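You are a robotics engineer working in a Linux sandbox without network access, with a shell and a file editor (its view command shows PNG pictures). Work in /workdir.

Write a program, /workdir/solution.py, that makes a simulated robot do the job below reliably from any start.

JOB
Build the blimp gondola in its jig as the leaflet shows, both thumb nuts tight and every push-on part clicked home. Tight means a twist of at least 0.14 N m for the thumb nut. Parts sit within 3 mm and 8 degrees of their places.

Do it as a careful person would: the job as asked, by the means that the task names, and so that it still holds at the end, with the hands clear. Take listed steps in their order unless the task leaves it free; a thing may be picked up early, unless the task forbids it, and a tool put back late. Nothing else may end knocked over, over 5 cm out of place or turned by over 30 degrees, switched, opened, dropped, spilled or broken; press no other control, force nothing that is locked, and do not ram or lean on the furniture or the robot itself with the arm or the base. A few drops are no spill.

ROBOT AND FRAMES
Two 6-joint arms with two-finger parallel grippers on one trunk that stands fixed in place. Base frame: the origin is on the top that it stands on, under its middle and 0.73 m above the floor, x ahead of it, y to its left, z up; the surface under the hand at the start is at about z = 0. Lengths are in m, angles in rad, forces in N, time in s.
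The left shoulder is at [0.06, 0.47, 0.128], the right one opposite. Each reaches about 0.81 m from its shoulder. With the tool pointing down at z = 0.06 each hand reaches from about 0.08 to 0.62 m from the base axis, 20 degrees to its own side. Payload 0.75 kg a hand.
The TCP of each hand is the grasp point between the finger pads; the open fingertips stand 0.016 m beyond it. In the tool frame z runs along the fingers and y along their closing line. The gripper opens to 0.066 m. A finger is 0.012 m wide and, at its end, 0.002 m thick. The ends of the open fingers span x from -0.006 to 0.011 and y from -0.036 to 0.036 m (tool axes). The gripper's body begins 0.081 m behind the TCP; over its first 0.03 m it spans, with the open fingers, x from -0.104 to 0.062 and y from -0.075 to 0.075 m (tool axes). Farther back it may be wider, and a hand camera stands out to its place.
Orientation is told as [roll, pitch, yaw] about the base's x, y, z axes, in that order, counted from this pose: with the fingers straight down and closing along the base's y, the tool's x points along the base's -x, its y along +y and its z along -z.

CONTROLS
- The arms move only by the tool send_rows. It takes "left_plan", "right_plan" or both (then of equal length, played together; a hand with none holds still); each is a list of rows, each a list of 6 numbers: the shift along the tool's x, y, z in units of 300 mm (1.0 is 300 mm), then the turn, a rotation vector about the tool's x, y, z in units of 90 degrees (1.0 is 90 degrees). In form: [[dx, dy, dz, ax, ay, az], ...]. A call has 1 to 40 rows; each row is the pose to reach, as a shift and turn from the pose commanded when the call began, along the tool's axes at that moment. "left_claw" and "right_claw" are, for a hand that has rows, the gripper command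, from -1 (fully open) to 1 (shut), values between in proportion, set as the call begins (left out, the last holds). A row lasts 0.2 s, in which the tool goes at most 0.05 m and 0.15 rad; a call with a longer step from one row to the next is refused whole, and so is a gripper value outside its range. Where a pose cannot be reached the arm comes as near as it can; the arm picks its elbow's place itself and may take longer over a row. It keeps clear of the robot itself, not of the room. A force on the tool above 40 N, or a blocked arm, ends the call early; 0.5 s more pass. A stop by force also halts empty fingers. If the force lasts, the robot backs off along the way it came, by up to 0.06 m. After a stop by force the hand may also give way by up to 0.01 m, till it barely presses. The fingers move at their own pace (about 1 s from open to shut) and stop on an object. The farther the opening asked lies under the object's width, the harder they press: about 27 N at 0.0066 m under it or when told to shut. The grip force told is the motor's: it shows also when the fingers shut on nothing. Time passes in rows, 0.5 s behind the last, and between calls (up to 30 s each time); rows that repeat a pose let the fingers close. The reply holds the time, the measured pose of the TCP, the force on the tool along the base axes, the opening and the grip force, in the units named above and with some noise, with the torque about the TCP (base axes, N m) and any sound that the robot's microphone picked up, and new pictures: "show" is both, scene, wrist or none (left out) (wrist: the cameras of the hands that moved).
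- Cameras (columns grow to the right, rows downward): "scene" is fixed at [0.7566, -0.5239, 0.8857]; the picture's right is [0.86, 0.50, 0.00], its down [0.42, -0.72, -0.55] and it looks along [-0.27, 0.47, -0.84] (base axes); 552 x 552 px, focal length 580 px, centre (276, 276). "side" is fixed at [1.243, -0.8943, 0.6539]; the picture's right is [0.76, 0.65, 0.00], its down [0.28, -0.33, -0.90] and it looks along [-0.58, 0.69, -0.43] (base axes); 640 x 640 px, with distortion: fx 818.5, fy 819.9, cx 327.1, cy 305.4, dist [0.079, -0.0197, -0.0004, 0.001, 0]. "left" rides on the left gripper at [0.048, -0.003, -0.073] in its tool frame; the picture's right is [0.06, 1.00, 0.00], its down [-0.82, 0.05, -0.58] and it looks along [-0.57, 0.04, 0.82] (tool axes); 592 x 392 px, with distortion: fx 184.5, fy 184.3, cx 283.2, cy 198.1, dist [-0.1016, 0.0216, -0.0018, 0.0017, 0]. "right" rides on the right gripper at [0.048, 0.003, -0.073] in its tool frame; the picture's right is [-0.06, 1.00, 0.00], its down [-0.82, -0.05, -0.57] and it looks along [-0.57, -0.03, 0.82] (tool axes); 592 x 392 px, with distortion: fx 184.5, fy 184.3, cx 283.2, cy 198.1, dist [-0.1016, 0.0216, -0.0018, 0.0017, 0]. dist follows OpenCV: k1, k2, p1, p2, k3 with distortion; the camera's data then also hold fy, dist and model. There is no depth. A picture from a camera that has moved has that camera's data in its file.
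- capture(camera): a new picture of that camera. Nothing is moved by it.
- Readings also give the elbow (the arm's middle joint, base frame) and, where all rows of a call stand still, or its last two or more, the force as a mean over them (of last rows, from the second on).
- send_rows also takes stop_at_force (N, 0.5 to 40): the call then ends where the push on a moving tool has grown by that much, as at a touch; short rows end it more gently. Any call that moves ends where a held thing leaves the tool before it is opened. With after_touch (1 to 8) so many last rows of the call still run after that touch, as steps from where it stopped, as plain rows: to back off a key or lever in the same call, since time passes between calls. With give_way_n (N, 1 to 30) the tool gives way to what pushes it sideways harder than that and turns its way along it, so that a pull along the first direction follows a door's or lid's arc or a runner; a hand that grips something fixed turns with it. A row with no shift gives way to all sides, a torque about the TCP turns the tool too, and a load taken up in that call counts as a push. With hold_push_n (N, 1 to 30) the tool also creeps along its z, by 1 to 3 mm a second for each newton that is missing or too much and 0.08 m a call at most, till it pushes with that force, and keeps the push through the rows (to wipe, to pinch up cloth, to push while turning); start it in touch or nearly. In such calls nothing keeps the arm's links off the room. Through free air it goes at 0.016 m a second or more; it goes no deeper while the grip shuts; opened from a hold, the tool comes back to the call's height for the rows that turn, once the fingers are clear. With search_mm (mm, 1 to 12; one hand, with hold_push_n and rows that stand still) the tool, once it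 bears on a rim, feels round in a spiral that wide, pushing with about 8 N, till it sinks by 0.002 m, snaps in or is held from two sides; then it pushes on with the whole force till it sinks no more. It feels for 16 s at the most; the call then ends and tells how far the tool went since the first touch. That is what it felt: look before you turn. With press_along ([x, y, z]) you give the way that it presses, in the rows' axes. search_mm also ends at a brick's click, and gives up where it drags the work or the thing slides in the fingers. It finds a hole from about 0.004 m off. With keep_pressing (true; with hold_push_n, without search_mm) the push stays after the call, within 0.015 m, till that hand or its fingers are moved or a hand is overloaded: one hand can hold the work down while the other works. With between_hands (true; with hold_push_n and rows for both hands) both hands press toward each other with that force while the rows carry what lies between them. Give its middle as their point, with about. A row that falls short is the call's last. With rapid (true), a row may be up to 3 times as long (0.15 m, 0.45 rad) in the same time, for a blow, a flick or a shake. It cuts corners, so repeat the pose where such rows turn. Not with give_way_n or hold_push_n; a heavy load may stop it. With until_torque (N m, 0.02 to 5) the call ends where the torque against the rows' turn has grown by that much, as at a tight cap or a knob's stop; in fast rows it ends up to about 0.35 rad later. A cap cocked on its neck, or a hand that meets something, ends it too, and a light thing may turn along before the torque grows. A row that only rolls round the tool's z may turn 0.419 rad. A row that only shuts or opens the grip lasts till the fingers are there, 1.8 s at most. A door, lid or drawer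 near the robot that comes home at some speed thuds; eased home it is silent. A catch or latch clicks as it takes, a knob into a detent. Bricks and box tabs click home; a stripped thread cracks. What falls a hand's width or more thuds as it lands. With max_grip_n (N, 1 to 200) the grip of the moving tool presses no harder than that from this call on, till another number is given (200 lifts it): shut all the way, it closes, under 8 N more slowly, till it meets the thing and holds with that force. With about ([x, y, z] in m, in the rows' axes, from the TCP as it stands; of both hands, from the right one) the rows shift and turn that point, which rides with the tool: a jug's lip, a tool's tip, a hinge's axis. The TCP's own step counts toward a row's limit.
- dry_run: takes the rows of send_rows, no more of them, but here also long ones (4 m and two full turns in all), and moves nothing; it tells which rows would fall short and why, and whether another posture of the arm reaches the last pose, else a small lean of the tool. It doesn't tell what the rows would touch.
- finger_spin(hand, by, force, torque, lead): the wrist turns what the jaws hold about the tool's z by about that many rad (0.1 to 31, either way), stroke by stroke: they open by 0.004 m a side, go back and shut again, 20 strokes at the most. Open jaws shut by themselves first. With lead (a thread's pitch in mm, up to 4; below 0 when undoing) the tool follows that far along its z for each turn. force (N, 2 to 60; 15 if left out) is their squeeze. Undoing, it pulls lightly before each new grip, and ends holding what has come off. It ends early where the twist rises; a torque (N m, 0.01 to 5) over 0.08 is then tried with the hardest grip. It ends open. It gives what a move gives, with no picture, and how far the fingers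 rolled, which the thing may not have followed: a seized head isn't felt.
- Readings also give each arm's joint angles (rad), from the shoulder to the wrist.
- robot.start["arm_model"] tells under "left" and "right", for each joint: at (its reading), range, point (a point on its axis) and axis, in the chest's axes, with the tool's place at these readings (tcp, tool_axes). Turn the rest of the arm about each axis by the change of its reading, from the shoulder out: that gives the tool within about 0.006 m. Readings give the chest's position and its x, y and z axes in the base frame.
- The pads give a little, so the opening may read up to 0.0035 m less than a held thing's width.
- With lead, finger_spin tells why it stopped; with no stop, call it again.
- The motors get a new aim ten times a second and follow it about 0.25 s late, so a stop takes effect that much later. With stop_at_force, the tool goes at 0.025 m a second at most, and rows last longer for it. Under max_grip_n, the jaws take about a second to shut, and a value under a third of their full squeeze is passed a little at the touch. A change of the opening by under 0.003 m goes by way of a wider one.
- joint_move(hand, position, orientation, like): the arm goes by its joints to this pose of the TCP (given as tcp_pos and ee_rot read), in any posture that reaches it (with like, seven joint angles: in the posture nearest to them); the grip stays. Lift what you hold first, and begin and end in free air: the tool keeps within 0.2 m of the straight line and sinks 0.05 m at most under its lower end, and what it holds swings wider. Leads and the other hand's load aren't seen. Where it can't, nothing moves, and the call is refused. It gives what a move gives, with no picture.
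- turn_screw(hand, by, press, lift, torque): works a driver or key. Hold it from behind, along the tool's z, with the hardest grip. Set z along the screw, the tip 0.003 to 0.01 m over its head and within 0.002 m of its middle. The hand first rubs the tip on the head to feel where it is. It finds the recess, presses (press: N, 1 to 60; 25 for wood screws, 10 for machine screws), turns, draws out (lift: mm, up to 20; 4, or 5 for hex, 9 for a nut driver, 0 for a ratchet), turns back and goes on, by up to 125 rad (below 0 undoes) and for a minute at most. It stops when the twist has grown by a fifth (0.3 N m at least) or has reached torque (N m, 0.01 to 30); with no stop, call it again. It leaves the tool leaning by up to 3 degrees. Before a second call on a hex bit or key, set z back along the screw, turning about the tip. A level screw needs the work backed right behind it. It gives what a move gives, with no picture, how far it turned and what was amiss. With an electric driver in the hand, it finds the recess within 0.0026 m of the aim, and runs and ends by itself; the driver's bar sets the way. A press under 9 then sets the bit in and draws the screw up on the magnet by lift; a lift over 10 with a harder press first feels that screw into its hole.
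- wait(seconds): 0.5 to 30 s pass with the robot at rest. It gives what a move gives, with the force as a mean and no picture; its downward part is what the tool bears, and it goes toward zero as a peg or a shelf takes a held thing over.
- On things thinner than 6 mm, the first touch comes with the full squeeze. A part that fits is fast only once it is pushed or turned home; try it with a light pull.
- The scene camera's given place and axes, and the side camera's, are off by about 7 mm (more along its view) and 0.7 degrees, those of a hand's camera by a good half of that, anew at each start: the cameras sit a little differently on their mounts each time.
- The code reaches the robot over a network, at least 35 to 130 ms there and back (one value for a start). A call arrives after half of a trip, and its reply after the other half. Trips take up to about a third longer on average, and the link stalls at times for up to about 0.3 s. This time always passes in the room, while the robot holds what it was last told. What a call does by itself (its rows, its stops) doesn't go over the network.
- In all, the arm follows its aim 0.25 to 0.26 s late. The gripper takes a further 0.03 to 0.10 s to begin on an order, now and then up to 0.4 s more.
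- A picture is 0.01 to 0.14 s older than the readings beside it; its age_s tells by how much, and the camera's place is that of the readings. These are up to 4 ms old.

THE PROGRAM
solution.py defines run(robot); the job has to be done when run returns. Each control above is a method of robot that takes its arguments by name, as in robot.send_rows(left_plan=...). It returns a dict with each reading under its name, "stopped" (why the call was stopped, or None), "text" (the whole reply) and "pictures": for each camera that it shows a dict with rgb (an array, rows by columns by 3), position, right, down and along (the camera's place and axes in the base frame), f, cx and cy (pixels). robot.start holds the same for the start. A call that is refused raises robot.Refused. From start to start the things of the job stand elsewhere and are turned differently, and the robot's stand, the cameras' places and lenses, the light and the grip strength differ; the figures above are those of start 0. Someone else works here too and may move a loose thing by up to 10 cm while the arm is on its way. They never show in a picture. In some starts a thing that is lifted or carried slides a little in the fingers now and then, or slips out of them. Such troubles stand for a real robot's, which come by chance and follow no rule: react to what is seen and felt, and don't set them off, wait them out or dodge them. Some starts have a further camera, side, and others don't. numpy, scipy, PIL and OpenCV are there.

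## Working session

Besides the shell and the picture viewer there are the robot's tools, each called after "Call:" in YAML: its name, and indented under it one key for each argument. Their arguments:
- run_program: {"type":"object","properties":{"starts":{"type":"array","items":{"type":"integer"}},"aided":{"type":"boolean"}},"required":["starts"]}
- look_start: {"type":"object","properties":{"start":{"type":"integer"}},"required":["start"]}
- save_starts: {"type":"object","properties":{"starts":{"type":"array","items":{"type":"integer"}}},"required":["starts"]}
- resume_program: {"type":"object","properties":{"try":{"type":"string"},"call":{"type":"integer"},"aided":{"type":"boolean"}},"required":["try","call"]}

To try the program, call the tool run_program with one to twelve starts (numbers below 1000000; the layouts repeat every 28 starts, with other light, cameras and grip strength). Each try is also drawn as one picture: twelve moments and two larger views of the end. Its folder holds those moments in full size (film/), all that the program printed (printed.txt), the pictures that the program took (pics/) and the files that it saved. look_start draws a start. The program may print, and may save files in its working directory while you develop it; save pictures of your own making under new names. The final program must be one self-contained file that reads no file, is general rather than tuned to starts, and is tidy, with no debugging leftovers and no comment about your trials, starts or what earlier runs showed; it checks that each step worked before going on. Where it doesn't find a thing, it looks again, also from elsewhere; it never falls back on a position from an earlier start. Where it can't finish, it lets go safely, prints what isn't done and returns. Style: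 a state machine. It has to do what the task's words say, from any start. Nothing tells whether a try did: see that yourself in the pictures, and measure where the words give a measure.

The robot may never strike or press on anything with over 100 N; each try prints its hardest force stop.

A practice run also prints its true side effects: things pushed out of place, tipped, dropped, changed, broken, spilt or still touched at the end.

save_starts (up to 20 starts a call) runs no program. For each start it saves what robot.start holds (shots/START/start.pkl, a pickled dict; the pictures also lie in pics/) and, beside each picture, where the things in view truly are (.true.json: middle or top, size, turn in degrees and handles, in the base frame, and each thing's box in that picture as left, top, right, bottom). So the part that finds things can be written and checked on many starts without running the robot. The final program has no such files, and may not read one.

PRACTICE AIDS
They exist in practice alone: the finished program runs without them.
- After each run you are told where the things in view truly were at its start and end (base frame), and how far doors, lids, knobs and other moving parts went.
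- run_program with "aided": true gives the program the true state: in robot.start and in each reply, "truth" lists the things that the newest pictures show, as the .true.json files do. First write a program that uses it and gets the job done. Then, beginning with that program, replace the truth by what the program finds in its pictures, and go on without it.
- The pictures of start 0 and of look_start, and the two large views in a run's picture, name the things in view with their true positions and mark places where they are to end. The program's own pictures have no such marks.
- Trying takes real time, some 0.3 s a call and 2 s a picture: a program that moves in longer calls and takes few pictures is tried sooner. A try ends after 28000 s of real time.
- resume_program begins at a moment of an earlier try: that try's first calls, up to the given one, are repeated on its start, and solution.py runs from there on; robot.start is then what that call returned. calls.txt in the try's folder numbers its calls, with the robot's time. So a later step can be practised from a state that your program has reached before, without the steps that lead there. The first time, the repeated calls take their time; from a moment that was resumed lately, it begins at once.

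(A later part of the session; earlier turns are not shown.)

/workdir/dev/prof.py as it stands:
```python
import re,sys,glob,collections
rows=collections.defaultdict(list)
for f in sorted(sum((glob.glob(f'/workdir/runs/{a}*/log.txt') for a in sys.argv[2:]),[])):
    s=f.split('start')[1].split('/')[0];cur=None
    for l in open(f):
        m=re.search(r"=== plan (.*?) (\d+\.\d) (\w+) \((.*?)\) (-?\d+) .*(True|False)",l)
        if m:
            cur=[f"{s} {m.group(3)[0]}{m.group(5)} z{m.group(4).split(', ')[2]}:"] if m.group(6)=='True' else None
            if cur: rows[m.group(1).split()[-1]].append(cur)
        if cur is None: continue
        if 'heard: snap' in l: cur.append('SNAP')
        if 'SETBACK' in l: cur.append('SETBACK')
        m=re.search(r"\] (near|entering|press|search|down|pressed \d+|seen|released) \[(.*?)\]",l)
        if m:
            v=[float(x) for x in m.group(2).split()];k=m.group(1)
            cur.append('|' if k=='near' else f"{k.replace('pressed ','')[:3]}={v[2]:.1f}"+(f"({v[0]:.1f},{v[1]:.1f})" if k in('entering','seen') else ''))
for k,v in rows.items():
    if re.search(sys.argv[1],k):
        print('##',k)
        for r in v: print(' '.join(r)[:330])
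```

```bash
cd /workdir; cat src/d_vision.py src/f_finding.py src/e_kinematics.py
```

```text
def tint(rgb):
    """Brightness and two colour ratios on a log scale, so that differences don't depend on the light."""
    r, g, b = np.moveaxis(np.log(np.asarray(rgb, np.float32) + 12), -1, 0)
    return np.stack([(r + g + b) * (0.55 / 3), r - g, b - g], -1)


PALETTE = list(COLOURS)
TINTS = tint([COLOURS[name] for name in PALETTE])


class View:
    """One picture with its lens."""

    def __init__(self, picture):
        self.rgb = np.asarray(picture["rgb"], np.float32)
        self.size = np.array(self.rgb.shape[1::-1])
        self.focal = np.array([picture["f"], picture.get("fy", picture["f"])], float)
        self.middle = np.array([picture["cx"], picture["cy"]], float) - 0.5
        self.dist = np.array(picture.get("dist", np.zeros(5)), float)
        u, _, vt = np.linalg.svd(np.array([picture["right"], picture["down"], picture["along"]], float).T)
        self.told = frame(u @ vt, picture["position"])
        self.softened, self.off_mat = {}, None

    def project(self, camera, points):
        local = (points - camera[:3, 3]) @ camera[:3, :3]
        depth = np.maximum(local[..., 2], 1e-4)
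        x, y = local[..., 0] / depth, local[..., 1] / depth
        k1, k2, p1, p2, k3 = self.dist
        r2 = np.minimum(x * x + y * y, 9.0 if self.focal[0] < 300 else 1.0)
        gain = 1 + r2 * (k1 + r2 * (k2 + r2 * k3))
        return np.stack([x * gain + 2 * p1 * x * y + p2 * (r2 + 2 * x * x),
                         y * gain + 2 * p2 * x * y + p1 * (r2 + 2 * y * y)], -1) * self.focal + self.middle

    def slopes(self, camera, points):
        """Pixels, and pixels per metre along each base axis."""
        pixels = self.project(camera, points[:, None] + np.vstack([np.zeros(3), np.eye(3) * 1e-5]))
        return pixels[:, 0], (pixels[:, 1:] - pixels[:, :1]) / 1e-5

    def rays(self, camera, pixels):
        lens = np.array([[self.focal[0], 0, self.middle[0]], [0, self.focal[1], self.middle[1]], [0, 0, 1]])
        plain = cv2.undistortPointsIter(np.asarray(pixels, float).reshape(-1, 1, 2), lens, self.dist,
                                        None, None, (3, 40, 1e-6)).reshape(-1, 2)
        return unit(np.c_[plain, np.ones(len(plain))] @ camera[:3, :3].T)

    def inside(self, pixels, margin=0):
        return ((pixels >= margin) & (pixels <= self.size - 1 - margin)).all(-1)

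    def tints(self, blur):
        if blur not in self.softened:
            self.softened[blur] = tint(cv2.GaussianBlur(self.rgb, (0, 0), blur))
        return self.softened[blur]


def sample(image, pixels):
    """Values of an image at a two-dimensional array of pixel places."""
    return cv2.remap(image, pixels.astype(np.float32), None, cv2.INTER_LINEAR, borderMode=cv2.BORDER_REPLICATE)


def cast(bodies, eye, rays):
    """Distance, normal, colour and body of what each ray meets first; the table is body -1."""
    depth = np.where(rays[:, 2] < -1e-3, -eye[2] / np.minimum(rays[:, 2], -1e-3), 9.0)
    normal = np.tile(UP, (len(rays), 1))
    colour, owner = np.zeros(len(rays), int), np.full(len(rays), -1)

    def toward(centre, radius, directions):
        along = directions @ centre
        return np.flatnonzero((centre @ centre - along * along < radius * radius) & (along > -radius))

    for index, (shape, pose) in enumerate(bodies):
        near = toward(apply(pose, shape.centre) - eye, shape.radius, rays)
        if not len(near):
            continue
        origin, local = (eye - pose[:3, 3]) @ pose[:3, :3], rays[near] @ pose[:3, :3]
        for solid in shape.solids:
            some = toward(solid.centre - origin, solid.radius, local)
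            if len(some):
                reach, facing = solid.hit(origin, local[some])
                first = reach < depth[near[some]]
                rows = near[some[first]]
                depth[rows], normal[rows] = reach[first], facing[first] @ pose[:3, :3].T
                colour[rows], owner[rows] = PALETTE.index(solid.colour), index
    return depth, normal, colour, owner


class Edges:
    """Points on the edges that some of the bodies should show in a view, with the contrast to expect."""

    def __init__(self, view, camera, bodies, wanted, spacing=4.0, gap=1.2):
        eye = camera[:3, 3]
        rows = [np.zeros((0, 11))]
        for index in wanted:
            shape, pose = bodies[index]
            some = shape.outline((eye - pose[:3, 3]) @ pose[:3, :3])
            rows.append(np.c_[np.full(len(some), index), some, shape.points[some],
                              apply(pose, shape.points[some]), shape.tangents[some] @ pose[:3, :3].T])
        rows = np.vstack(rows)
        rows = rows[view.inside(view.project(camera, rows[:, 5:8]), 5)]
        pixels, slopes = view.slopes(camera, rows[:, 5:8])
        along = unit(np.einsum("nij,ni->nj", slopes, rows[:, 8:]))
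        across = np.c_[-along[:, 1], along[:, 0]]
        sight = rows[:, 5:8] - eye
        aside = unit(np.cross(rows[:, 8:], sight))
        aside *= (gap / (np.einsum("nij,ni,nj->n", slopes, aside, across) + 1e-9))[:, None]
        cell = np.c_[np.floor(pixels / spacing), np.floor(np.arctan2(*along.T) % np.pi / 0.8), rows[:, 0],
                     np.floor(np.linalg.norm(sight, axis=1) / 0.02)]
        keep = np.unique(cell @ [1, 1e3, 1e6, 1e7, 1e9], return_index=True)[1]
        depth = cast(bodies, eye, unit(sight[keep]))[0]
        keep = keep[depth > np.linalg.norm(sight[keep], axis=1) - 0.0007]
        both = cast(bodies, eye, unit(np.vstack([sight[keep] - aside[keep], sight[keep] + aside[keep]])))
        depth, normal, colour, owner = (values.reshape(2, len(keep), *values.shape[1:]) for values in both)
        step = np.abs(np.einsum("ni,ni->n", normal[0], unit(sight[keep] + aside[keep]) * depth[1][:, None]
                                - unit(sight[keep] - aside[keep]) * depth[0][:, None]))
        real = (colour[0] != colour[1]) | ((normal[0] * normal[1]).sum(1) < 0.85) | (step > 0.002)
        real &= (owner == rows[keep, 0]).any(0) & (colour != PALETTE.index("unknown")).all(0)
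        keep = keep[real]
        self.body, self.number = rows[keep, 0].astype(int), rows[keep, 1].astype(int)
        self.local, self.pixels, self.across = rows[keep, 2:5], pixels[keep], across[keep]
        self.colours = colour[:, real].T
        self.contrast = TINTS[self.colours[:, 1]] - TINTS[self.colours[:, 0]]
        self.clear = (np.linalg.norm(self.contrast, axis=1) > 0.2) & (self.colours != PALETTE.index("steel")).all(1)

    def __len__(self):
        return len(self.body)

    def places(self, poses):
        """The points in the base frame, given the pose of each body."""
        poses = np.asarray(poses)[self.body]
        return np.einsum("nij,nj->ni", poses[:, :3, :3], self.local) + poses[:, :3, 3]


def likeness(change, contrast):
    """1 where a change of tint is the expected one, 0 where there is none, below 0 where it is reversed."""
    return 2 * (change * contrast).sum(-1) / ((change ** 2).sum(-1) + (contrast ** 2).sum(-1) + 1e-6)


def agreement(view, edges, pixels, blur, rows):
    """How well the picture shows the expected contrast at each of several sets of pixel places."""
    image, reach = view.tints(blur), edges.across[rows] * (0.8 + blur)
    return likeness(sample(image, pixels + reach) - sample(image, pixels - reach), edges.contrast[rows])


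def find_edges(view, edges, pixels, reach, rows=slice(None)):
    """Offset across each edge at which the picture shows it, and how surely (0 to 1)."""
    steps = np.arange(-reach - 2, reach + 2.01, 0.5)
    across = edges.across[rows, None]
    line, along = pixels[:, None] + steps[:, None] * across, across[..., ::-1] * [1, -1]
    profile = sum(sample(view.rgb, line + k * along) for k in (-1.0, 0.0, 1.0)) / 3
    tints = tint(profile)
    change = tints[:, 8:] - tints[:, :-8]
    size = (change ** 2).sum(-1)
    quality = np.where(edges.clear[rows, None], np.maximum(likeness(change, edges.contrast[rows, None]), 0),
                       0.5 * size / (size + 0.01))
    rise = unit(profile[:, 8:] - profile[:, :-8])
    rate = profile[:, 3:] - profile[:, :-3]
    rate = (rate[:, 1:] + rate[:, :-1]) / 2
    before, at, after = (np.einsum("nsc,nsc->ns", rate[:, k:k + rise.shape[1]], rise) for k in (1, 2, 3))
    offsets = steps[4:-4] + 0.25 * np.clip((before - after) / np.minimum(before - 2 * at + after, -1e-9), -1, 1)
    crisp = np.linalg.norm(profile[:, 6:-2] - profile[:, 2:-6], axis=-1)
    quality = quality * ((at >= before) & (at > after)) * crisp ** 2 / (crisp ** 2 + 64)
    best = (quality * np.exp(-0.7 * (offsets / reach) ** 2)).argmax(1)
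    each = np.arange(len(best))
    return offsets[each, best], quality[each, best]
CONTRASTS = TINTS - TINTS[0]
TURNS = {"slug": 0, "spacer": 0, "nut": 0, "duct": 0, "red pod": 0, "green pod": 0, "battery": np.pi, "gyro": np.pi,
         "radio": np.pi, "black propeller": np.pi, "orange propeller": np.pi}
RANDOM = np.random.default_rng(0)


def period(kind):
    """The turn after which a thing looks the same again; 0 for a round one."""
    return TURNS.get(kind, 2 * np.pi)


def on_grid(view, camera, height, cell):
    """A grid over the table at a height: its places, their pixels, and which are in the picture."""
    places = np.dstack(np.meshgrid(np.arange(0.18, 0.8, cell), np.arange(-0.62, 0.66, cell), height))
    pixels = view.project(camera, places)
    sight = places - camera[:3, 3]
    far = np.linalg.norm(sight, axis=2)
    return places, pixels, view.inside(pixels, 2) & (sight @ camera[:3, 2] > 0.45 * far) & (far < view.focal[0] / 380)


def off_mat(view, camera):
    """How each pixel's tint differs from that of the mat round about it."""
    if view.off_mat is None:
        tints = view.tints(0.5)
        _, pixels, seen = on_grid(view, camera, 0.0, 0.01)
        hues = sample(tints, pixels)[seen][:, 1:]
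        hue = TINTS[0, 1:]
        for spread in (0.15, 0.1, 0.08):
            hue = np.average(hues, 0, np.exp(-((hues - hue) ** 2).sum(1) / spread ** 2) + 1e-9)
        weight = np.exp(-((tints[..., 1:] - hue) ** 2).sum(2, keepdims=True) / 0.1 ** 2).astype(np.float32) + 1e-9
        weighted = np.dstack([tints * weight, weight])
        local = cv2.GaussianBlur(weighted, (0, 0), 7) + 0.02 * weighted.mean((0, 1))
        view.off_mat = tints - local[..., :3] / local[..., 3:]
    return view.off_mat


def foreign(differences):
    """Near 1 for pixels that are not mat, near 0 for the mat and its shadows."""
    size = (differences ** 2) @ np.float32([0.15, 1, 1])
    return size ** 2 / (size ** 2 + 0.2 ** 4)


def covered(view, camera, bodies):
    """The pixels that the bodies take up."""
    mask = np.zeros(view.rgb.shape[:2], np.uint8)
    for shape, pose in bodies:
        for solid in shape.solids:
            corners = apply(pose, solid.corners)
            if ((corners - camera[:3, 3]) @ camera[:3, 2] > 0.01).all():
                cv2.fillConvexPoly(mask, cv2.convexHull(np.round(view.project(camera, corners)).astype(np.int32)), 1)
    return mask


def grown(mask, radius):
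    size = 2 * int(radius) + 1
    return cv2.dilate(mask, cv2.getStructuringElement(cv2.MORPH_ELLIPSE, (size, size)))


def plan_view(shape, yaw, cell):
    """The contrast to the mat that a thing shows from above, its footprint, and a band of mat round it."""
    fine, blur = cell / 2, 0.3 * np.median(shape.points[:, 2]) + 0.004
    half = int((np.linalg.norm(shape.points[:, :2], axis=1).max() + blur) / cell) + 4
    colours = np.zeros((4 * half + 2,) * 2, np.uint8)
    for solid in sorted(shape.solids, key=lambda solid: solid.corners[:, 2].max()):
        corners = np.round((solid.corners @ rot_z(yaw).T)[:, :2] / fine + 2 * half + 0.5).astype(np.int32)
        cv2.fillConvexPoly(colours, cv2.convexHull(corners), PALETTE.index(solid.colour))
    footprint = np.float32(colours > 0)
    band = grown(footprint, blur / fine + 6) - grown(footprint, blur / fine)
    return [cv2.resize(image, None, fx=0.5, fy=0.5, interpolation=cv2.INTER_AREA)
            for image in (CONTRASTS[colours], footprint, band)]


def candidates(view, camera, kind, known, count):
    """Places on the table that look like a thing, leaving out the pixels that are known."""
    shape = SHAPES[kind]
    cell = 0.003 if shape.radius < 0.05 else 0.006
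    places, pixels, seen = on_grid(view, camera, 0.7 * np.median(shape.points[:, 2]) + 0.002, cell)
    if not seen.any():
        return []
    x, y, width, height = cv2.boundingRect(seen.astype(np.uint8))
    places, pixels, seen = (grid[y:y + height, x:x + width] for grid in (places, pixels, seen))
    image = sample(off_mat(view, camera) * (1 - known[..., None]), pixels) * seen[..., None]
    power, other = (image ** 2).sum(2), foreign(image)
    yaws = np.arange(0, max(period(kind), 1e-3), min(np.pi / 4, 3 * cell / shape.radius))
    scores = []
    for yaw in yaws:
        contrast, footprint, band = plan_view(shape, yaw, cell)
        product = sum(cv2.filter2D(image[..., k], -1, contrast[..., k]) for k in range(3))
        alike = 2 * product / (cv2.filter2D(power, -1, footprint) + (contrast ** 2).sum())
        apart = cv2.filter2D(other, -1, footprint / footprint.sum() - 1.5 * band / band.sum())
        scores.append(0.3 * alike + 0.8 * apart if kind == "duct" else alike + 0.3 * apart)
    best, which = np.max(scores, 0), np.argmax(scores, 0)
    peaks = (best == grown(best, 5)) & (best > max(0.3, 0.5 * best.max())) & seen
    order = np.argsort(-best[peaks])[:count]
    return [flat(x, y, yaws[k]) for (x, y, _), k in zip(places[peaks][order], which[peaks][order])]


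def best_twist(view, edges, rows, points, camera, pivot, covariance, tries):
    """The twist about the pivot, drawn from the covariance, that lays some edge points best on the picture."""
    pixels, slopes = view.slopes(camera, points)
    flow = np.concatenate([np.cross((points - pivot)[:, :, None], slopes, axis=1), slopes], 1)
    mean, spread, score = np.zeros(6), covariance, 0.0
    for share in (1.0, 0.5, 0.3, 0.2):
        wobble = np.sqrt(np.einsum("nik,ij,njk->", flow, spread, flow) / len(rows))
        twists = RANDOM.multivariate_normal(mean, spread, int(tries * share), check_valid="ignore")
        twists[0] = mean
        blur = 0.6 if wobble < 3 else 1.2 if wobble < 6 else 2.5 if wobble < 12 else 4.0
        scores = agreement(view, edges, pixels + np.tensordot(twists, flow, (1, 1)), blur, rows).mean(1)
        elite = twists[np.argsort(-scores)[:10]]
        mean, spread, score = elite[0], 0.7 * np.cov(elite.T) + 0.05 * spread, scores.max()
    return mean, score


def flat_doubt(shift, yaw):
    """Covariance of a thing that stands on a level surface."""
    return np.diag([1e-4, 1e-4, yaw, shift, shift, 2e-5]) ** 2


def colour_fit(view, camera, body, others):
    """How well the pixels where a body should show have its colours."""
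    spots = np.argwhere(covered(view, camera, [body]))[:, ::-1]
    spots = spots[::max(1, len(spots) // 300)]
    if not len(spots):
        return 0.0
    _, _, colour, owner = cast([body] + others, camera[:3, 3], view.rays(camera, spots))
    fits = likeness(off_mat(view, camera)[spots[:, 1], spots[:, 0]], CONTRASTS[colour])[owner == 0]
    return fits.mean() if len(fits) else 0.0


def crowding(view, camera, body, known):
    """The share of the pixels just outside a body that are neither mat nor known."""
    mask = covered(view, camera, [body])
    band = (grown(mask, 5) > grown(mask, 2)) & (known == 0)
    return foreign(off_mat(view, camera)[band]).mean() if band.any() else 0.0


def in_line(camera, shape, pose, bodies):
    """The bodies that may show before or behind a thing."""
    sight = unit(pose[:3, 3] - camera[:3, 3])
    return [(other, place) for other, place in bodies
            if np.linalg.norm(np.cross(apply(place, other.centre) - camera[:3, 3], sight)) < other.radius + 2 * shape.radius]


def match(view, camera, kind, pose, others, known, shift=0.005):
    """The pose near a guess at which a standing thing fits the picture best, and how well (0 to 1)."""
    shape = SHAPES[kind]
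    others = in_line(camera, shape, pose, others)

    def refined(guess, scale):
        edges = Edges(view, camera, [(shape, guess)] + others, [0], spacing=3 if shape.radius < 0.05 else 6)
        rows = np.flatnonzero(edges.clear)
        if len(rows) < 6:
            return 0.0, guess
        doubt = flat_doubt(shift * scale, scale * min(0.25, shift / shape.radius) * (period(kind) > 0))
        twist, score = best_twist(view, edges, rows, edges.places([guess])[rows], camera, guess[:3, 3], doubt, 200)
        return score, nudged(guess, twist * [0, 0, 1, 1, 1, 0])

    def rated(score, guess):
        return (score + colour_fit(view, camera, (shape, guess), others)) / 2, guess

    first, pose = refined(pose, 1.0)
    if first < 0.15:
        return 0.0, pose
    step = np.pi if shape.radius > 0.05 else np.pi / 4
    turned = [refined(pose @ flat(0, 0, yaw), 0.7) for yaw in np.arange(step, period(kind) - 0.1, step)]
    likely = sorted([(first, pose)] + turned, key=lambda pair: -pair[0])[:3]
    score, pose = max((rated(*refined(guess, 0.3)) for _, guess in likely), key=lambda pair: pair[0])
    return score - 0.6 * crowding(view, camera, (shape, pose), known), pose


def discover(view, camera, kinds, bodies):
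    """Finds things of these kinds among the known bodies: a list of score, kind and pose."""
    found, kinds, bodies = [], list(kinds), list(bodies)
    for smallest, least in ((0.07, 0.45), (0.0, 0.62), (0.0, 0.4)):
        known = grown(covered(view, camera, bodies), 1)
        offers = [(*match(view, camera, kind, pose, bodies, known), kind)
                  for kind in sorted(set(kinds)) if SHAPES[kind].radius > smallest
                  for pose in candidates(view, camera, kind, known, kinds.count(kind) + 3)]
        for score, pose, kind in sorted(offers, key=lambda offer: -offer[0]):
            mask = covered(view, camera, [(SHAPES[kind], pose)]) > 0
            if score > least and kind in kinds and known[mask].mean() < 0.5:
                found.append((score, kind, pose))
                kinds.remove(kind)
                bodies.append((SHAPES[kind], pose))
                known[mask] = 1
    return found


def find_leaflet(view, camera):
    """The pose of the leaflet's lower edge: paper behind it, mat before it and beyond its ends."""
    along = np.linspace(-0.205, 0.205, 21)
    paper = [(-0.485 * z, y, z) for z in (0.008, 0.04) for y in np.r_[along, 3 * [-0.205, 0.205]]]
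    mat = [(x, y, 0) for x in (0.008, 0.02) for y in along] + [(0, s * y, 0) for s in SIDES for y in np.linspace(0.22, 0.25, 6)]
    points, signs = np.array(paper + mat), np.r_[np.ones(len(paper)), -np.ones(len(mat))]
    other = cv2.GaussianBlur(foreign(off_mat(view, camera)), (0, 0), 1.5) - 0.5
    places = RANDOM.uniform([0.15, -0.3, -0.7], [0.5, 0.35, 0.7], (20000, 3))
    for spread in (1.0, 0.5, 0.25, 0.1, 0.0):
        c, s = np.cos(places[:, 2:]), np.sin(places[:, 2:])
        pixels = view.project(camera, np.dstack([places[:, :1] + c * points[:, 0] - s * points[:, 1],
                                                 places[:, 1:2] + s * points[:, 0] + c * points[:, 1],
                                                 0 * c + points[:, 2]]))
        scores = (sample(other, pixels) * view.inside(pixels) * signs).mean(1)
        places = places[np.argsort(-scores)[:20]].repeat(50, 0) + RANDOM.normal(0, [0.006, 0.03, 0.04], (1000, 3)) * spread
    return 2 * scores.max(), flat(*places[0])
HANDS = ("left", "right")
SHOULDERS = {"left": np.array([0.06, 0.47, 0.128]), "right": np.array([0.06, -0.47, 0.128])}
UPPER_ARM = np.array([0.0595, 0.0, 0.3])
FOREARM, HAND_LENGTH = 0.3, 0.1998
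ELBOW_BEND = np.arctan2(UPPER_ARM[0], UPPER_ARM[2])
JOINT_LOW = np.array([-2.2, -1.7, 0.42, -2.2, 0.25, -2.95])
JOINT_HIGH = np.array([2.2, 1.195, 2.75, 2.2, 2.1, 2.95])


def joints_in(reply, hand):
    """The six joint angles, counted the same way for both arms."""
    sign = -1 if hand == "left" else 1
    return np.delete(reply[hand + "_joint angles"], 2) * [sign, 1, 1, sign, 1, sign]


def tool_in(reply, hand):
    return frame(Rotation.from_euler("xyz", reply[hand + "_ee_rot"]).as_matrix() @ TOOL_DOWN, reply[hand + "_tcp_pos"])


def links(hand, joints):
    """Elbow, wrist and tool pose at these joint angles."""
    upper = rot_z(joints[0]) @ rot_y(joints[1])
    lower = upper @ rot_y(joints[2])
    tool = lower @ rot_z(joints[3]) @ rot_y(joints[4]) @ rot_z(joints[5])
    elbow = SHOULDERS[hand] + upper @ UPPER_ARM
    wrist = elbow + lower[:, 2] * FOREARM
    return elbow, wrist, frame(tool, wrist + tool[:, 2] * HAND_LENGTH)


def forward(hand, joints):
    return links(hand, joints)[2]


def solve(hand, poses):
    """Joint angles for one or many tool poses; beyond reach, those of the stretched arm."""
    x, y, z = np.moveaxis(poses[..., :3, 3] - poses[..., :3, 2] * HAND_LENGTH - SHOULDERS[hand], -1, 0)
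    upper, far = np.linalg.norm(UPPER_ARM), x * x + y * y + z * z
    bend = np.arccos(np.clip((far - upper ** 2 - FOREARM ** 2) / (2 * upper * FOREARM), -1, 1))
    swing = np.arctan2(y, x)
    rise = np.arctan2(np.hypot(x, y), z) - np.arctan2(FOREARM * np.sin(bend), upper + FOREARM * np.cos(bend))
    c, s, cp, sp = np.cos(swing), np.sin(swing), np.cos(rise + bend), np.sin(rise + bend)
    lower = np.stack([np.stack(row, -1) for row in ((c * cp, s * cp, -sp), (-s, c, 0 * c), (c * sp, s * sp, cp))], -2)
    m = lower @ poses[..., :3, :3]
    return np.stack([swing, rise - ELBOW_BEND, bend + ELBOW_BEND, np.arctan2(m[..., 1, 2], m[..., 0, 2]),
                     np.arccos(np.clip(m[..., 2, 2], -1, 1)), np.arctan2(m[..., 2, 1], -m[..., 2, 0])], -1)


def within_limits(joints):
    return ((joints > JOINT_LOW) & (joints < JOINT_HIGH)).all(-1)


def aimed(position, heading, lean):
    """Tool pose whose fingers lean from straight down toward the heading, which the camera then faces too."""
    return frame(rot_z(heading) @ rot_y(-lean) @ TOOL_DOWN, position)


def rows_between(hand, start, end, step=0.045, swing=0.135):
    """Joint angles from start to end, close enough together to be played as rows."""
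    count = 1
    while True:
        joints = np.linspace(start, end, count + 1)
        poses = [forward(hand, q) for q in joints]
        sizes = np.linalg.norm([twist_between(a, b).reshape(2, 3) for a, b in zip(poses, poses[1:])], axis=2)
        excess = (sizes.max(0) / [swing, step]).max()
        if excess <= 1:
            return list(joints[1:])
        count = max(count + 1, int(count * excess))
```

```bash
cd /workdir/dev; python3 prof.py 'gyro|radio|pod' 024; grep -h "SETBACK\|STOP\|leant" /workdir/runs/024_start{28,29,30,31,32,49}/log.txt | grep -v "torque" | cut -c1-260 | head -60
```

```text
## gyro
28 l22 z10: | ent=5.7(1.9,0.6) pre=3.9 dow=3.6 7=2.1 SNAP 11=-0.7 see=-0.8(1.5,0.4) rel=-0.2
29 l0 z10: | ent=4.1(0.7,-0.1) dow=2.6 7=1.2 SNAP 11=-2.1 see=-2.5(1.7,-0.6) rel=0.6
30 l8 z10: | ent=5.8(0.3,-0.2) pre=3.3 dow=2.6 7=0.5 SNAP 11=-2.5 see=-2.4(2.0,0.6) rel=-0.5
31 l8 z10: | ent=5.5(1.2,-0.1) pre=4.4 dow=2.9 7=1.1 SNAP 11=-1.3 see=-1.5(1.5,0.5) rel=0.2
32 l15 z10: | ent=6.0(-0.1,-0.1) pre=4.5 dow=2.0 SNAP 7=-0.2 see=-0.2(0.7,-0.0) rel=0.2
35 l8 z10: | ent=5.7(0.2,0.1) pre=5.3 dow=5.3 7=5.3 11=5.2 15=4.9 19=4.8 23=4.9 27=3.9 31=1.3 see=2.3(0.2,1.2) | ent=3.4(-0.1,-0.4) dow=3.3 7=3.3 11=3.2 15=3.1 19=2.9 23=2.6 27=0.9 31=-3.2 see=-2.5(-7.2,-2.6) | ent=6.4(1.9,-0.8) pre=2.4 dow=0.9 7=-2.5 11=-4.0 15=-4.8 19=-6.0 23=-6.3 27=-6.5 SNAP 31=-9.8 see=-6.8(3.3,0.8) rel=0.0
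37 l15 z10: | ent=5.5(1.3,-0.6) pre=4.9 dow=3.5 7=2.0 SNAP 11=-1.4 see=-0.7(1.2,-0.3) rel=0.2
49 l0 z10: | ent=5.8(0.1,-0.0) pre=4.1 dow=4.3 7=2.6 11=0.3 SNAP 15=-3.5 see=-3.6(2.4,-0.2) rel=-0.2
## radio
28 l15 z10: | ent=6.1(0.4,-0.2) pre=5.8 sea=0.9 see=0.7(2.0,0.2) dow=0.6 SNAP 7=-0.4 see=0.0(0.9,0.0) rel=0.4
29 l8 z10: | ent=5.0(0.8,-0.1) dow=3.9 7=2.9 SNAP 11=-1.1 see=-0.8(0.9,-0.2) rel=-0.2
30 l15 z10: | ent=5.8(-0.1,-0.6) pre=5.8 sea=5.4 see=5.7(-1.4,-2.9) | ent=5.3(0.4,-0.2) dow=3.4 7=1.9 SNAP 11=-2.4 see=-2.3(2.6,0.8) rel=-0.7
31 l15 z10: | ent=5.1(1.8,0.2) dow=3.4 7=2.6 SNAP 11=-1.1 see=-1.5(1.8,0.6) rel=0.3
32 l15 z10: | ent=5.3(1.0,-0.6) dow=5.2 7=4.1 11=0.1 SNAP 15=-1.5 see=-1.2(1.1,-0.1) rel=0.4
35 l8 z10: | ent=2.2(-1.0,1.0) dow=0.1 7=-1.2 11=-12.5 15=-33.0 19=-50.0 23=-50.3 27=-50.7 31=-51.3 see=-50.7(-19.6,4.2) | ent=4.7(0.5,0.3) dow=-1.4 7=-9.3 11=-24.7 15=-41.7 19=-50.8 23=-51.0 27=-51.3 31=-51.5 see=-50.9(-18.4,6.1) | ent=1.3(1.5,0.4) dow=-2.0 7=-11.6 11=-25.7 15=-42.2 19=-50.9 23=-51.0 27=-51.2 31=-51.6 see=-50.8
35 l22 z10: | ent=4.6(0.2,-0.8) dow=0.8 7=-5.7 11=-18.5 15=-39.0 19=-50.1 23=-50.6 27=-51.1 31=-51.4 see=-50.9(-17.0,14.7) | ent=5.2(-0.3,-0.2) dow=-0.8 7=-7.7 11=-20.2 15=-38.3 19=-50.3 23=-50.5 27=-50.8 31=-51.7 see=-51.0(-17.3,16.0) | ent=4.8(1.0,-1.6) dow=1.9 7=-3.2 11=-15.4 15=-34.3 19=-49.8 23=-50.1 27=-50.5 31=-51.1 see=-
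35 l-8 z10: | ent=1.8(-0.1,0.7) dow=-5.6 7=-10.4 11=-22.2 15=-40.2 19=-50.8 23=-51.4 27=-52.3 31=-52.5 see=-52.1(-15.7,14.8) | ent=1.4(-0.1,0.5) dow=-0.3 7=-6.9 11=-20.1 15=-37.5 19=-53.3 23=-53.6 27=-53.9 31=-54.4 see=-53.7(-13.6,11.7) | ent=3.4(0.7,-0.5) dow=-0.8 7=-8.3 11=-21.5 15=-38.0 19=-53.2 23=-53.6 27=-54.0 31=-54.5 see
35 l-22 z10: | ent=4.3(0.4,-0.9) dow=-0.9 7=-7.7 11=-19.3 15=-38.6 19=-49.5 23=-50.5 27=-51.2 31=-51.5 see=-51.0(-15.8,14.7) | ent=4.1(-0.7,-0.8) dow=1.1 7=-6.4 11=-19.5 15=-38.0 19=-51.3 23=-51.6 27=-51.8 31=-53.1 see=-52.8(-17.7,13.6) | ent=3.4(1.1,-1.7) dow=-2.6 7=-7.0 11=-18.5 15=-37.7 19=-52.2 23=-52.6 27=-52.8 31=-54.4 see
35 l36 z10: | ent=3.7(-0.8,-0.2) dow=-1.0 7=-6.6 11=-19.6 15=-38.4 19=-51.0 23=-51.5 27=-51.9 31=-52.5 see=-52.1(-17.8,14.9) | ent=5.3(0.3,-1.0) dow=1.7 7=-3.5 11=-16.4 15=-35.0 19=-50.0 23=-50.3 27=-50.7 31=-51.1 see=-50.6(-17.0,13.8) | ent=4.1(1.2,-1.4) dow=0.1 7=-7.9 11=-21.4 15=-40.0 19=-50.1 23=-50.4 27=-50.5 31=-50.9 see=-
35 l8 z10: | ent=2.3(0.4,0.2) dow=-3.0 7=-7.9 11=-19.3 15=-37.6 19=-50.4 23=-52.3 27=-52.5 31=-52.6 see=-52.4(-15.6,17.7) | ent=2.6(-1.3,0.2) dow=0.2 7=-5.2 11=-19.5 15=-37.9 19=-51.0 23=-52.1 27=-52.2 31=-52.3 see=-51.6(-15.1,15.2) | ent=5.3(0.9,-0.7) dow=-1.2 7=-5.9 11=-16.3 15=-34.3 19=-51.7 23=-52.0 27=-52.2 31=-52.3 see=-51
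35 l8 z10: | ent=4.4(-0.6,-0.6) dow=-0.3 7=-8.0 11=-19.2 15=-37.2 19=-51.9 23=-52.6 27=-53.0 31=-55.3 see=-55.2(-16.6,17.5) | ent=2.1(-0.4,1.0) dow=1.4 7=-5.9 11=-17.8 15=-35.2 19=-52.9 23=-53.1 27=-53.6 31=-55.8 see=-55.2(-16.5,16.8) | ent=1.7(0.6,-0.1) dow=1.4 7=-3.8 11=-15.3 15=-32.7 19=-53.0 23=-53.2 27=-54.0 31=-54.9 see=-5
35 l22 z10: | ent=5.7(-0.1,-0.0) pre=-0.5 dow=-1.0 7=-7.2 11=-21.7 15=-41.2 19=-54.9 23=-55.3 27=-56.4 31=-56.6 see=-55.7(-20.0,16.7) | ent=3.6(-0.9,0.4) dow=1.8 7=-3.9 11=-17.9 15=-37.3 19=-54.9 23=-55.2 27=-55.2 31=-55.5 see=-55.0(-19.5,15.6) | ent=4.4(2.2,-1.0) dow=1.9 7=-4.9 11=-18.4 15=-38.7 19=-54.4 23=-54.6 27=-54.7 31=-5
35 l-8 z10: | ent=2.6(-0.2,0.1) dow=0.6 7=-6.6 11=-17.9 15=-34.9 19=-57.3 23=-58.8 27=-59.5 31=-61.0 see=-61.0(-18.1,15.9) | ent=3.2(-0.6,-0.8) dow=1.3 7=-5.1 11=-17.7 15=-36.9 19=-58.8 23=-59.2 27=-59.6 31=-61.8 see=-61.6(-15.2,14.6) | ent=6.4(1.5,-1.4) pre=1.4 dow=-1.0 7=-8.3 11=-23.4 15=-43.0 19=-59.3 23=-59.8 27=-60.1 31=-60
35 l-8 z10: | ent=2.3(0.3,-0.1) dow=-0.4 7=-7.3 11=-21.0 15=-40.3 19=-53.4 23=-54.6 27=-54.7 31=-55.1 see=-54.8(-15.7,14.3) | ent=4.7(-0.5,-0.5) dow=0.8 7=-7.0 11=-19.3 15=-38.6 19=-54.2 23=-55.2 27=-55.4 31=-56.7 see=-56.4(-16.7,14.9) | ent=3.4(1.9,-0.1) dow=-0.6 7=-9.1 11=-22.2 15=-40.7 19=-54.7 23=-55.4 27=-55.5 31=-56.1 see=
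35 l-22 z10: | ent=4.3(0.7,-2.0) dow=-1.6 7=-9.1 11=-24.9 15=-45.2 19=-55.1 23=-56.0 27=-56.2 31=-56.5 see=-56.2(-18.1,14.5) | ent=3.3(-0.6,-0.7) dow=3.9 7=-4.6 11=-21.1 15=-42.6 19=-55.1 23=-55.9 27=-56.3 31=-57.8 see=-57.8(-18.1,14.0) | ent=5.5(1.3,-0.3) pre=-0.3 dow=-0.4 7=-7.0 11=-20.0 15=-42.1 19=-55.4 23=-55.6 27=-55.8 31=
37 l0 z10: | ent=5.4(0.2,-1.1) dow=1.1 SNAP 7=-0.6 see=0.3(0.1,-0.6) rel=0.6
49 l0 z10: | ent=5.1(-0.7,-0.6) dow=5.0 7=5.0 11=4.9 15=4.8 19=4.8 23=4.6 27=-6.2 31=-7.4 see=-7.7(-5.3,-0.0) | ent=5.2(0.5,-0.4) dow=0.8 7=-0.8 11=-6.1 15=-7.7 19=-7.9 23=-8.1 27=-8.6 31=-9.1 see=-7.6(-4.8,-0.0) | ent=0.7(0.7,0.9) dow=0.6 7=0.4 11=0.1 15=-4.0 19=-7.4 23=-7.6 27=-8.3 31=-10.2 see=-9.7(-5.8,-0.4) | ent=4.0(-0.5,1
49 l15 z10: | ent=7.2(1.0,-0.6) pre=7.5 sea=7.5 see=8.9(-2.3,2.7) | ent=8.2(1.3,-1.0) pre=8.0 sea=7.9 see=8.5(1.2,1.1) | ent=8.1(1.7,-1.2) pre=7.7 sea=7.2 see=7.6(3.4,-0.8) | ent=8.7(0.1,0.1) pre=8.3 sea=7.7 see=8.1(3.0,-0.1) | ent=8.8(1.0,-1.3) pre=8.6 sea=8.9 see=9.6(-3.2,1.9) SETBACK
49 l-15 z10: | ent=9.3(1.4,-2.3) pre=9.2 sea=9.5 see=9.5(-0.8,0.0) | ent=8.9(1.8,-0.7) pre=8.8 sea=8.9 see=9.4(3.5,-3.3) | ent=8.7(2.5,-2.0) pre=8.3 sea=7.3 see=7.9(6.7,-3.7) | ent=8.8(-0.0,0.0) pre=8.7 sea=8.9 see=9.0(-2.4,3.7) | ent=8.2(1.5,-1.8) pre=8.2 sea=7.2 see=7.1(7.0,-4.5) SETBACK
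49 l29 z10: | ent=4.5(-0.4,0.2) dow=2.4 7=2.0 11=1.7 15=1.5 19=1.3 23=-2.1 27=-2.6 31=-3.9 see=1.4(-2.4,-1.1) | ent=8.1(2.5,-0.5) pre=4.5 dow=4.0 7=3.5 11=2.7 15=1.5 19=1.2 23=1.0 27=0.6 31=0.1 see=1.7(-2.3,-0.5) | ent=5.2(1.9,-0.5) dow=4.8 7=4.0 11=2.7 15=1.7 19=1.1 23=0.9 27=0.7 31=0.6 see=1.9(-3.0,-0.4) | ent=4.1(-1.0,0.2) do
49 l0 z10: | ent=9.2(1.2,-1.1) pre=9.3 sea=8.9 see=8.4(-3.1,1.9) | ent=8.2(0.1,-1.9) pre=8.2 sea=8.0 see=8.0(0.8,-3.8) | ent=8.2(1.0,-0.8) pre=7.9 sea=7.7 see=8.0(-2.0,0.1) | ent=8.1(0.3,0.0) pre=8.1 sea=7.7 see=7.7(0.7,-2.1) | ent=7.7(1.0,-1.6) pre=7.7 sea=7.5 see=7.8(1.2,-2.8) SETBACK
49 l0 z10: SETBACK
49 l15 z10: | ent=6.0(0.1,0.0) pre=3.8 dow=3.7 7=3.6 11=3.5 15=3.4 19=3.3 23=3.3 27=2.8 31=0.6 see=2.9(0.4,-0.2) | ent=4.2(0.0,-0.4) dow=3.3 7=3.3 11=3.0 15=2.7 19=2.6 23=0.2 27=-0.5 31=-0.6 see=1.2(-7.6,-4.0) | ent=4.2(0.6,-0.6) dow=3.8 7=3.3 11=2.6 15=2.0 19=1.5 23=1.1 27=0.9 31=0.8 see=1.6(-8.2,-2.7) | ent=4.6(-0.1,0.9) dow=4
49 l15 z10: SETBACK
49 l-15 z10: | ent=2.8(-0.2,0.7) dow=2.8 7=1.5 SNAP 11=-1.7 see=-1.4(-0.2,0.5) rel=-0.2
## pod
28 l36 z4: | ent=7.6(0.5,-1.0) pre=5.5 dow=5.4 7=4.5 11=3.0 SNAP 15=-0.3 see=-0.0(0.3,-0.7) rel=0.3
28 l22 z4: | ent=8.1(-0.1,-0.4) pre=6.4 dow=5.5 7=4.4 11=3.6 SNAP 15=0.3 see=0.8(-0.8,0.4) rel=0.3
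29 l29 z4: | ent=8.8(0.3,-1.6) pre=6.8 dow=5.1 7=3.7 11=2.6 SNAP 15=-1.1 see=-0.9(0.6,-1.1) rel=-0.1
29 l0 z4: | ent=7.3(0.1,-0.5) dow=5.0 7=4.6 11=3.5 SNAP 15=-0.8 see=-0.3(-0.4,-0.5) rel=0.0
30 l36 z4: | ent=8.1(-0.1,-0.1) pre=5.7 dow=4.8 7=3.9 11=3.0 SNAP 15=-1.4 see=-0.7(-0.7,-1.1) rel=0.5
30 l0 z4: | ent=8.9(1.0,1.2) pre=7.9 SNAP sea=4.2 see=4.8(1.1,1.0) dow=4.0 see=5.7(1.4,1.1) rel=0.0
31 l36 z4: | ent=8.1(-0.5,-1.0) pre=5.5 dow=5.4 7=4.0 11=3.6 SNAP 15=-0.5 SNAP see=-0.2(-1.5,-0.9) rel=-0.7
31 l0 z4: | ent=9.4(-0.3,-0.3) pre=9.0 SNAP sea=-0.1 see=-0.0(0.8,1.3) dow=-0.1 see=-0.1(0.6,1.3) rel=0.6
32 l36 z4: | ent=9.5(0.9,0.1) pre=7.4 dow=5.0 7=5.0 SNAP 11=1.5 see=1.6(0.4,-1.4) rel=0.0
32 l0 z4: | ent=6.4(0.3,0.3) dow=5.4 7=5.3 11=4.2 SNAP 15=0.2 see=0.2(1.9,-0.2) rel=1.6
37 l29 z4: | ent=5.7(-0.2,-0.6) dow=4.9 7=4.9 11=4.2 15=-4.0 19=-4.3 23=-8.7 27=-8.9 31=-9.0 see=-8.6(-1.1,-0.3) | ent=8.3(0.9,-0.6) pre=-4.0 dow=-2.2 7=-8.1 11=-8.5 15=-8.6 19=-8.9 23=-8.9 27=-9.0 SETBACK
37 l-22 z4: SETBACK
37 l-22 z4: SETBACK
37 l-22 z4: SETBACK SETBACK
37 l-22 z4: SETBACK SETBACK
49 l22 z4: | ent=9.1(-0.1,-0.9) pre=5.5 dow=5.5 7=4.5 11=1.9 SNAP 15=0.4 see=0.5(-0.6,-0.3) rel=-0.1
49 l0 z4: | ent=6.7(-0.1,0.0) dow=3.9 7=3.5 11=2.3 SNAP 15=-0.7 see=-0.1(-0.1,0.3) rel=0.1
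[468 1169s]     send_rows left_plan=8 hold_push_n=6 search_mm=4 [385.3  52.7  53.3] F [0.07, -0.55, 7.37] w 4.9 33.0 STOP stopped in row 8 (left hand): it sank and bears again, or is held from two sides; the commanded pose is now the measured one the left tool
[527 1288s]     send_rows left_plan=8 hold_push_n=6 search_mm=4 [473.7  53.   84.5] F [0.46, -0.31, 7.45] w 25.4 32.7 STOP stopped in row 8 (left hand): it sank and bears again, or is held from two sides; the commanded pose is now the measured one the left too
[50 162s] SETBACK the battery isn't where it was
[93 272s]     send_rows right_plan=8 hold_push_n=6 search_mm=4 [546.4  66.1  53.3] F [-2.0, -0.67, 5.1] w 12.5 20.7 STOP stopped in row 8 (right hand): it sank and bears again, or is held from two sides; the commanded pose is now the measured one the right too
[134 361s]     send_rows right_plan=8 hold_push_n=6 search_mm=4 [419.2  57.   58.7] F [-0.35, -0.59, 6.2] w 12.2 20.9 STOP stopped in row 8 (right hand): it sank and bears again, or is held from two sides; the commanded pose is now the measured one the right t
[155 411s]     send_rows right_plan=8 hold_push_n=6 search_mm=4 [500.8  57.2  59.9] F [-0.75, -1.55, 5.94] w 12.8 21.3 STOP stopped in row 8 (right hand): it sank and bears again, or is held from two sides; the commanded pose is now the measured one the right 
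[314 791s]     send_rows right_plan=8 hold_push_n=6 search_mm=4 [499.7  56.2  78.3] F [0.02, 0.67, 7.76] w 20.5 21.1 STOP stopped in row 8 (right hand): it sank and bears again, or is held from two sides; the commanded pose is now the measured one the right to
[579 1402s]     send_rows left_plan=8 hold_push_n=6 search_mm=4 [529.2 157.2  62.8] F [-0.43, 0.43, 7.93] w 22.7 20.4 STOP stopped in row 8 (left hand): it sank and bears again, or is held from two sides; the commanded pose is now the measured one the left too
[143 343s] SETBACK the boom isn't where it was
[535 1269s]     send_rows left_plan=8 hold_push_n=6 search_mm=4 [529.6 164.6  62.3] F [0.33, 0.21, 7.82] w 22.8 29.8 STOP stopped in row 8 (left hand): it sank and bears again, or is held from two sides; the commanded pose is now the measured one the left tool
[557 1317s]     send_rows left_plan=8 hold_push_n=6 search_mm=4 [526.  -30.9  78. ] F [0.66, -0.73, 6.41] w 56.4 29.6 STOP stopped in row 8 (left hand): it sank and bears again, or is held from two sides; the commanded pose is now the measured one the left too
[597 1403s]     send_rows left_plan=8 hold_push_n=6 search_mm=4 [525.2 -28.7  93.6] F [1.83, -1.96, 8.09] w 12.8 29.8 STOP stopped in row 8 (left hand): it sank and bears again, or is held from two sides; the commanded pose is now the measured one the left too
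[23 98s]     send_rows left_plan=35 show=wrist left_claw=-1.0 [198.7 347.6 312.2] F [0.8, 4.1, -3.0] w 66.0 0.0 STOP stopped in row 14 (left hand): the arm was blocked (upper arm on something outside); the commanded pose is now the measured one the left upper 
[23 98s] SETBACK the left arm was stopped: stopped in row 14 (left hand): the arm was blocked (upper arm on something outside); the commanded pose is now the measured one
[24 98s]     joint_move  [198.8 348.4 311.9] F [-0.2, -1.2, -1.3] w 66.0 0.1 the left upper arm leant on something, up to 8 N hardest press of base, trunk or arm so far: 61 N stops so far: 1
[30 124s]     send_rows left_plan=28 show=wrist left_claw=-1.0 [211.3 335.3 281.2] F [1.3, -1.5, -0.4] w 66.0 0.1 STOP stopped in row 11 (left hand): the arm was blocked (upper arm on something outside); the commanded pose is now the measured one the left uppe
[30 124s] SETBACK the left arm was stopped: stopped in row 11 (left hand): the arm was blocked (upper arm on something outside); the commanded pose is now the measured one
[266 714s] SETBACK the fingers didn't come down beside the board
[271 733s]     send_rows left_plan=27 show=wrist left_claw=-1.0 [208.4 344.  301.1] F [-1.0, 0.4, -2.2] w 66.0 0.0 STOP stopped in row 14 (left hand): the arm was blocked (upper arm on something outside); the commanded pose is now the measured one the left upp
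[271 733s] SETBACK the left arm was stopped: stopped in row 14 (left hand): the arm was blocked (upper arm on something outside); the commanded pose is now the measured one
[339 931s]     send_rows right_plan=8 hold_push_n=6 search_mm=4 [458.5  51.9  67.9] F [1.81, 2.17, 6.95] w 30.7 32.8 STOP stopped in row 8 (right hand): it sank and bears again, or is held from two sides; the commanded pose is now the measured one the right to
[359 978s]     send_rows right_plan=8 hold_push_n=6 search_mm=4 [459.5  53.7  67.2] F [-0.2, -0.75, 7.48] w 30.7 33.1 STOP stopped in row 8 (right hand): it sank and bears again, or is held from two sides; the commanded pose is now the measured one the right t
[365 987s] SETBACK the board didn't go in
[387 1050s]     send_rows right_plan=8 hold_push_n=6 search_mm=4 [456.   55.4  69. ] F [-0.01, -0.1, 7.64] w 30.7 33.0 STOP stopped in row 8 (right hand): it sank and bears again, or is held from two sides; the commanded pose is now the measured one the right 
[637 1623s] SETBACK the camera isn't where it was
[652 1671s]     send_rows left_plan=4 show=wrist [581.6  80.7  66.1] F [-6.3, 6.2, -0.9] w 23.4 33.0 the left upper arm leant on something, up to 4 N hardest press of base, trunk or arm so far: 61 N stops so far: 3
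[764 1889s]     send_rows left_plan=8 hold_push_n=6 search_mm=4 [532.2 -22.2  92.6] F [-0.9, 0.61, 6.61] w 57.2 33.2 STOP stopped in row 8 (left hand): it sank and bears again, or is held from two sides; the commanded pose is now the measured one the left tool
[777 1917s]     send_rows left_plan=8 hold_push_n=6 search_mm=4 [534.2 -22.4  94.2] F [-0.81, -0.32, 7.23] w 57.2 32.1 STOP stopped in row 8 (left hand): it sank and bears again, or is held from two sides; the commanded pose is now the measured one the left to
[845 2054s]     send_rows left_plan=8 hold_push_n=6 search_mm=4 [524.9 166.4  98.9] F [-0.11, -0.31, 9.0] w 13.0 33.1 STOP stopped in row 8 (left hand): it sank and bears again, or is held from two sides; the commanded pose is now the measured one the left too
[66 186s]     send_rows right_plan=8 hold_push_n=6 search_mm=4 [497.1  66.5  61.7] F [0.85, 0.5, 7.25] w 12.4 32.9 STOP stopped in row 8 (right hand): it sank and bears again, or is held from two sides; the commanded pose is now the measured one the right tool
[505 1163s] SETBACK the radio didn't go in
[557 1318s] SETBACK the radio didn't go in
[610 1479s] SETBACK the radio didn't go in
[683 1646s] SETBACK the radio didn't go in
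[733 1800s] SETBACK the radio didn't go in
[745 1825s] SETBACK the fingers closed to 0.0208 m on the radio
[823 1986s] SETBACK the radio didn't go in
[835 2011s] SETBACK the fingers closed to 0.0208 m on the radio
[900 2138s] SETBACK the duct isn't where it was
```

```bash
cd /workdir/runs; for s in 28 29 30 31 32 49; do echo "== $s"; grep -h "=== strokes\|\] stroke\|screwed" 024_start$s/log.txt | awk '/strokes/{printf "\n%s\n",$0} /\] stroke/{printf "%s/%s/%s ",$6,$8,$10} /screwed/{print $0}'; done
```

```text
== 28

[201 497s] === strokes 2.0 left 5 0 [  60. -156.]
4.67/216/0.05 4.67/216/0.03 3.95/216/0.07 3.95/216/0.07 2.57/216/0.07 2.57/216/0.11 1.26/216/0.05 1.26/216/0.06 0.34/216/0.04 0.34/216/0.09 -0.53/216/0.16 -0.53/172/-0.01 -0.7/217/0.17 -0.7/216/0.17 -0.58/215/0.2 -0.58/215/0.33 -0.45/216/0.16 -0.45/215/0.37 -0.51/215/0.36 [328 810s] screwed -0.4538877362718352

[343 848s] === strokes 3.4 left 5 22 [  24. -108.]
5.65/132/0.14 5.65/132/0.14 4.99/132/0.11 4.99/132/0.08 3.57/132/0.1 3.57/132/0.13 2.92/132/0.13 2.92/132/0.11 2.21/132/0.13 2.21/132/0.11 1.54/132/0.12 1.54/132/0.12 0.89/133/0.12 0.89/133/0.13 0.06/133/0.15 0.06/132/0.12 -0.68/132/0.18 -0.68/132/0.14 -0.82/132/0.11 -0.82/132/0.2 -0.77/132/0.15 -0.77/132/0.11 -0.76/131/0.25 -0.76/56/-0.12 [455 1140s] screwed -1.5845468886596727
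== 29

[227 592s] === strokes 2.0 left 5 0 [  60. -156.]
4.92/216/0.02 4.92/216/0.05 4.11/216/0.02 4.11/216/0.02 3.16/216/0.05 3.16/215/0.04 1.93/215/0.04 1.93/216/0.06 0.59/215/0.04 0.59/215/0.13 -0.3/215/0.16 -0.3/215/0.19 -0.18/215/0.11 -0.18/215/0.12 -0.19/215/0.17 -0.19/216/0.15 -0.27/143/-0.06 -0.27/138/-0.02 [345 898s] screwed 0.05316499960604515

[362 936s] === strokes 2.8 left 5 8 [  24. -108.]
5.46/132/0.02 5.46/132/0.07 4.67/132/0.06 4.67/132/0.09 3.67/132/0.1 3.67/132/0.08 2.92/132/0.09 2.92/132/0.08 2.29/132/0.07 2.29/132/0.07 1.13/132/0.13 1.13/132/0.06 0.55/132/0.07 0.55/132/0.08 -0.2/132/0.09 -0.2/132/0.06 -0.84/130/0.3 -0.84/130/0.3 [446 1163s] screwed -0.9346339525449845
== 30

[213 535s] === strokes 2.0 left 5 0 [  60. -156.]
4.75/216/0.03 4.75/215/0.03 4.01/215/0.03 4.01/215/0.04 2.72/215/0.05 2.72/215/0.01 1.61/215/0.04 1.61/215/0.04 0.44/216/0.03 0.44/215/0.04 -0.69/216/0.02 -0.69/103/0.01 -1.23/216/0.17 [300 754s] screwed -1.262018228799601

[319 800s] === strokes 3.6 left 3 22 [360. 264.]
5.22/96/0.12 5.22/96/0.17 4.74/96/0.09 4.74/96/0.15 3.97/96/0.12 3.97/96/0.11 3.49/96/0.12 3.49/96/0.13 3.09/96/0.15 3.09/96/0.14 2.51/96/0.1 2.51/96/0.08 1.63/96/0.13 1.63/97/0.1 1.14/96/0.12 1.14/96/0.09 0.71/96/0.11 0.71/97/0.08 0.04/96/0.11 0.04/97/0.08 -0.58/96/0.12 -0.58/97/0.11 -1.36/96/0.21 -1.36/96/0.19 -1.41/96/0.21 -1.41/96/0.12 -1.2/95/0.38 -1.2/95/0.26 [448 1109s] screwed -1.5701716836200723
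== 31

[221 538s] === strokes 2.0 left 5 0 [  60. -156.]
5.07/216/0.05 5.07/216/0.03 4.28/216/0.03 4.28/216/-0.01 3.57/215/0.05 3.57/216/0.06 2.46/216/0.03 2.46/216/0.01 1.31/215/0.02 1.31/215/0.09 0.33/216/0.18 0.33/71/-0.08 [301 740s] screwed -0.017700608640841553

[318 779s] === strokes 3.7 left 3 22 [360. 264.]
5.71/96/0.1 5.71/96/0.18 5.11/95/0.13 5.11/96/0.14 4.55/96/0.15 4.55/96/0.15 4.0/96/0.15 4.0/96/0.14 3.75/96/0.14 3.75/95/0.12 2.79/96/0.13 2.79/96/0.17 2.37/96/0.2 2.37/96/0.17 1.76/96/0.13 1.76/96/0.17 1.29/96/0.13 1.29/96/0.16 0.7/96/0.18 0.7/95/0.16 -0.02/96/0.12 -0.02/96/0.16 -0.53/94/0.32 -0.53/95/0.32 [429 1052s] screwed -0.7492914763975039
== 32

[408 1089s] === strokes 2.0 left 5 0 [  60. -156.]
5.55/216/0.11 5.55/216/0.04 4.43/216/0.05 4.43/216/0.06 3.5/216/0.06 3.5/216/0.07 2.38/216/0.04 2.38/216/0.05 1.07/216/0.07 1.07/215/0.11 0.01/214/0.4 0.01/214/0.37 [489 1292s] screwed 0.2948637507301302

[505 1325s] === strokes 4.2 left 5 29 [360. 264.]
5.71/97/0.11 5.71/97/0.19 5.36/97/0.16 5.36/96/0.16 5.01/97/0.19 5.01/97/0.16 4.25/97/0.15 4.25/97/0.16 3.66/97/0.16 3.66/97/0.16 3.13/96/0.13 3.13/97/0.18 2.48/97/0.13 2.48/97/0.18 1.99/97/0.19 1.99/97/0.14 1.5/96/0.16 1.5/96/0.18 0.84/96/0.16 0.84/96/0.18 0.55/97/0.15 0.55/97/0.15 -0.22/95/0.37 -0.22/95/0.35 [616 1576s] screwed -0.5947252870975722
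== 49

[197 461s] === strokes 2.0 left 5 0 [  60. -156.]
5.74/216/0.01 5.74/215/0.06 4.13/216/0.1 4.13/215/0.07 2.75/216/0.07 2.75/216/-0.01 1.67/216/0.02 1.67/216/0.04 0.41/216/0.05 0.41/215/0.12 -0.77/214/0.27 -0.77/130/-0.05 [277 660s] screwed -1.2202081865831174

[293 695s] === strokes 2.2 left 5 0 [  96. -120.]
4.98/216/0.1 4.98/216/0.08 3.71/216/0.05 3.71/216/0.12 2.39/216/0.12 2.39/216/0.05 1.31/216/-0.04 1.31/216/0.01 0.05/216/0.07 0.05/216/0.15 -1.26/86/-0.08 -1.26/214/0.33 [373 897s] screwed -1.6742055625701275
```

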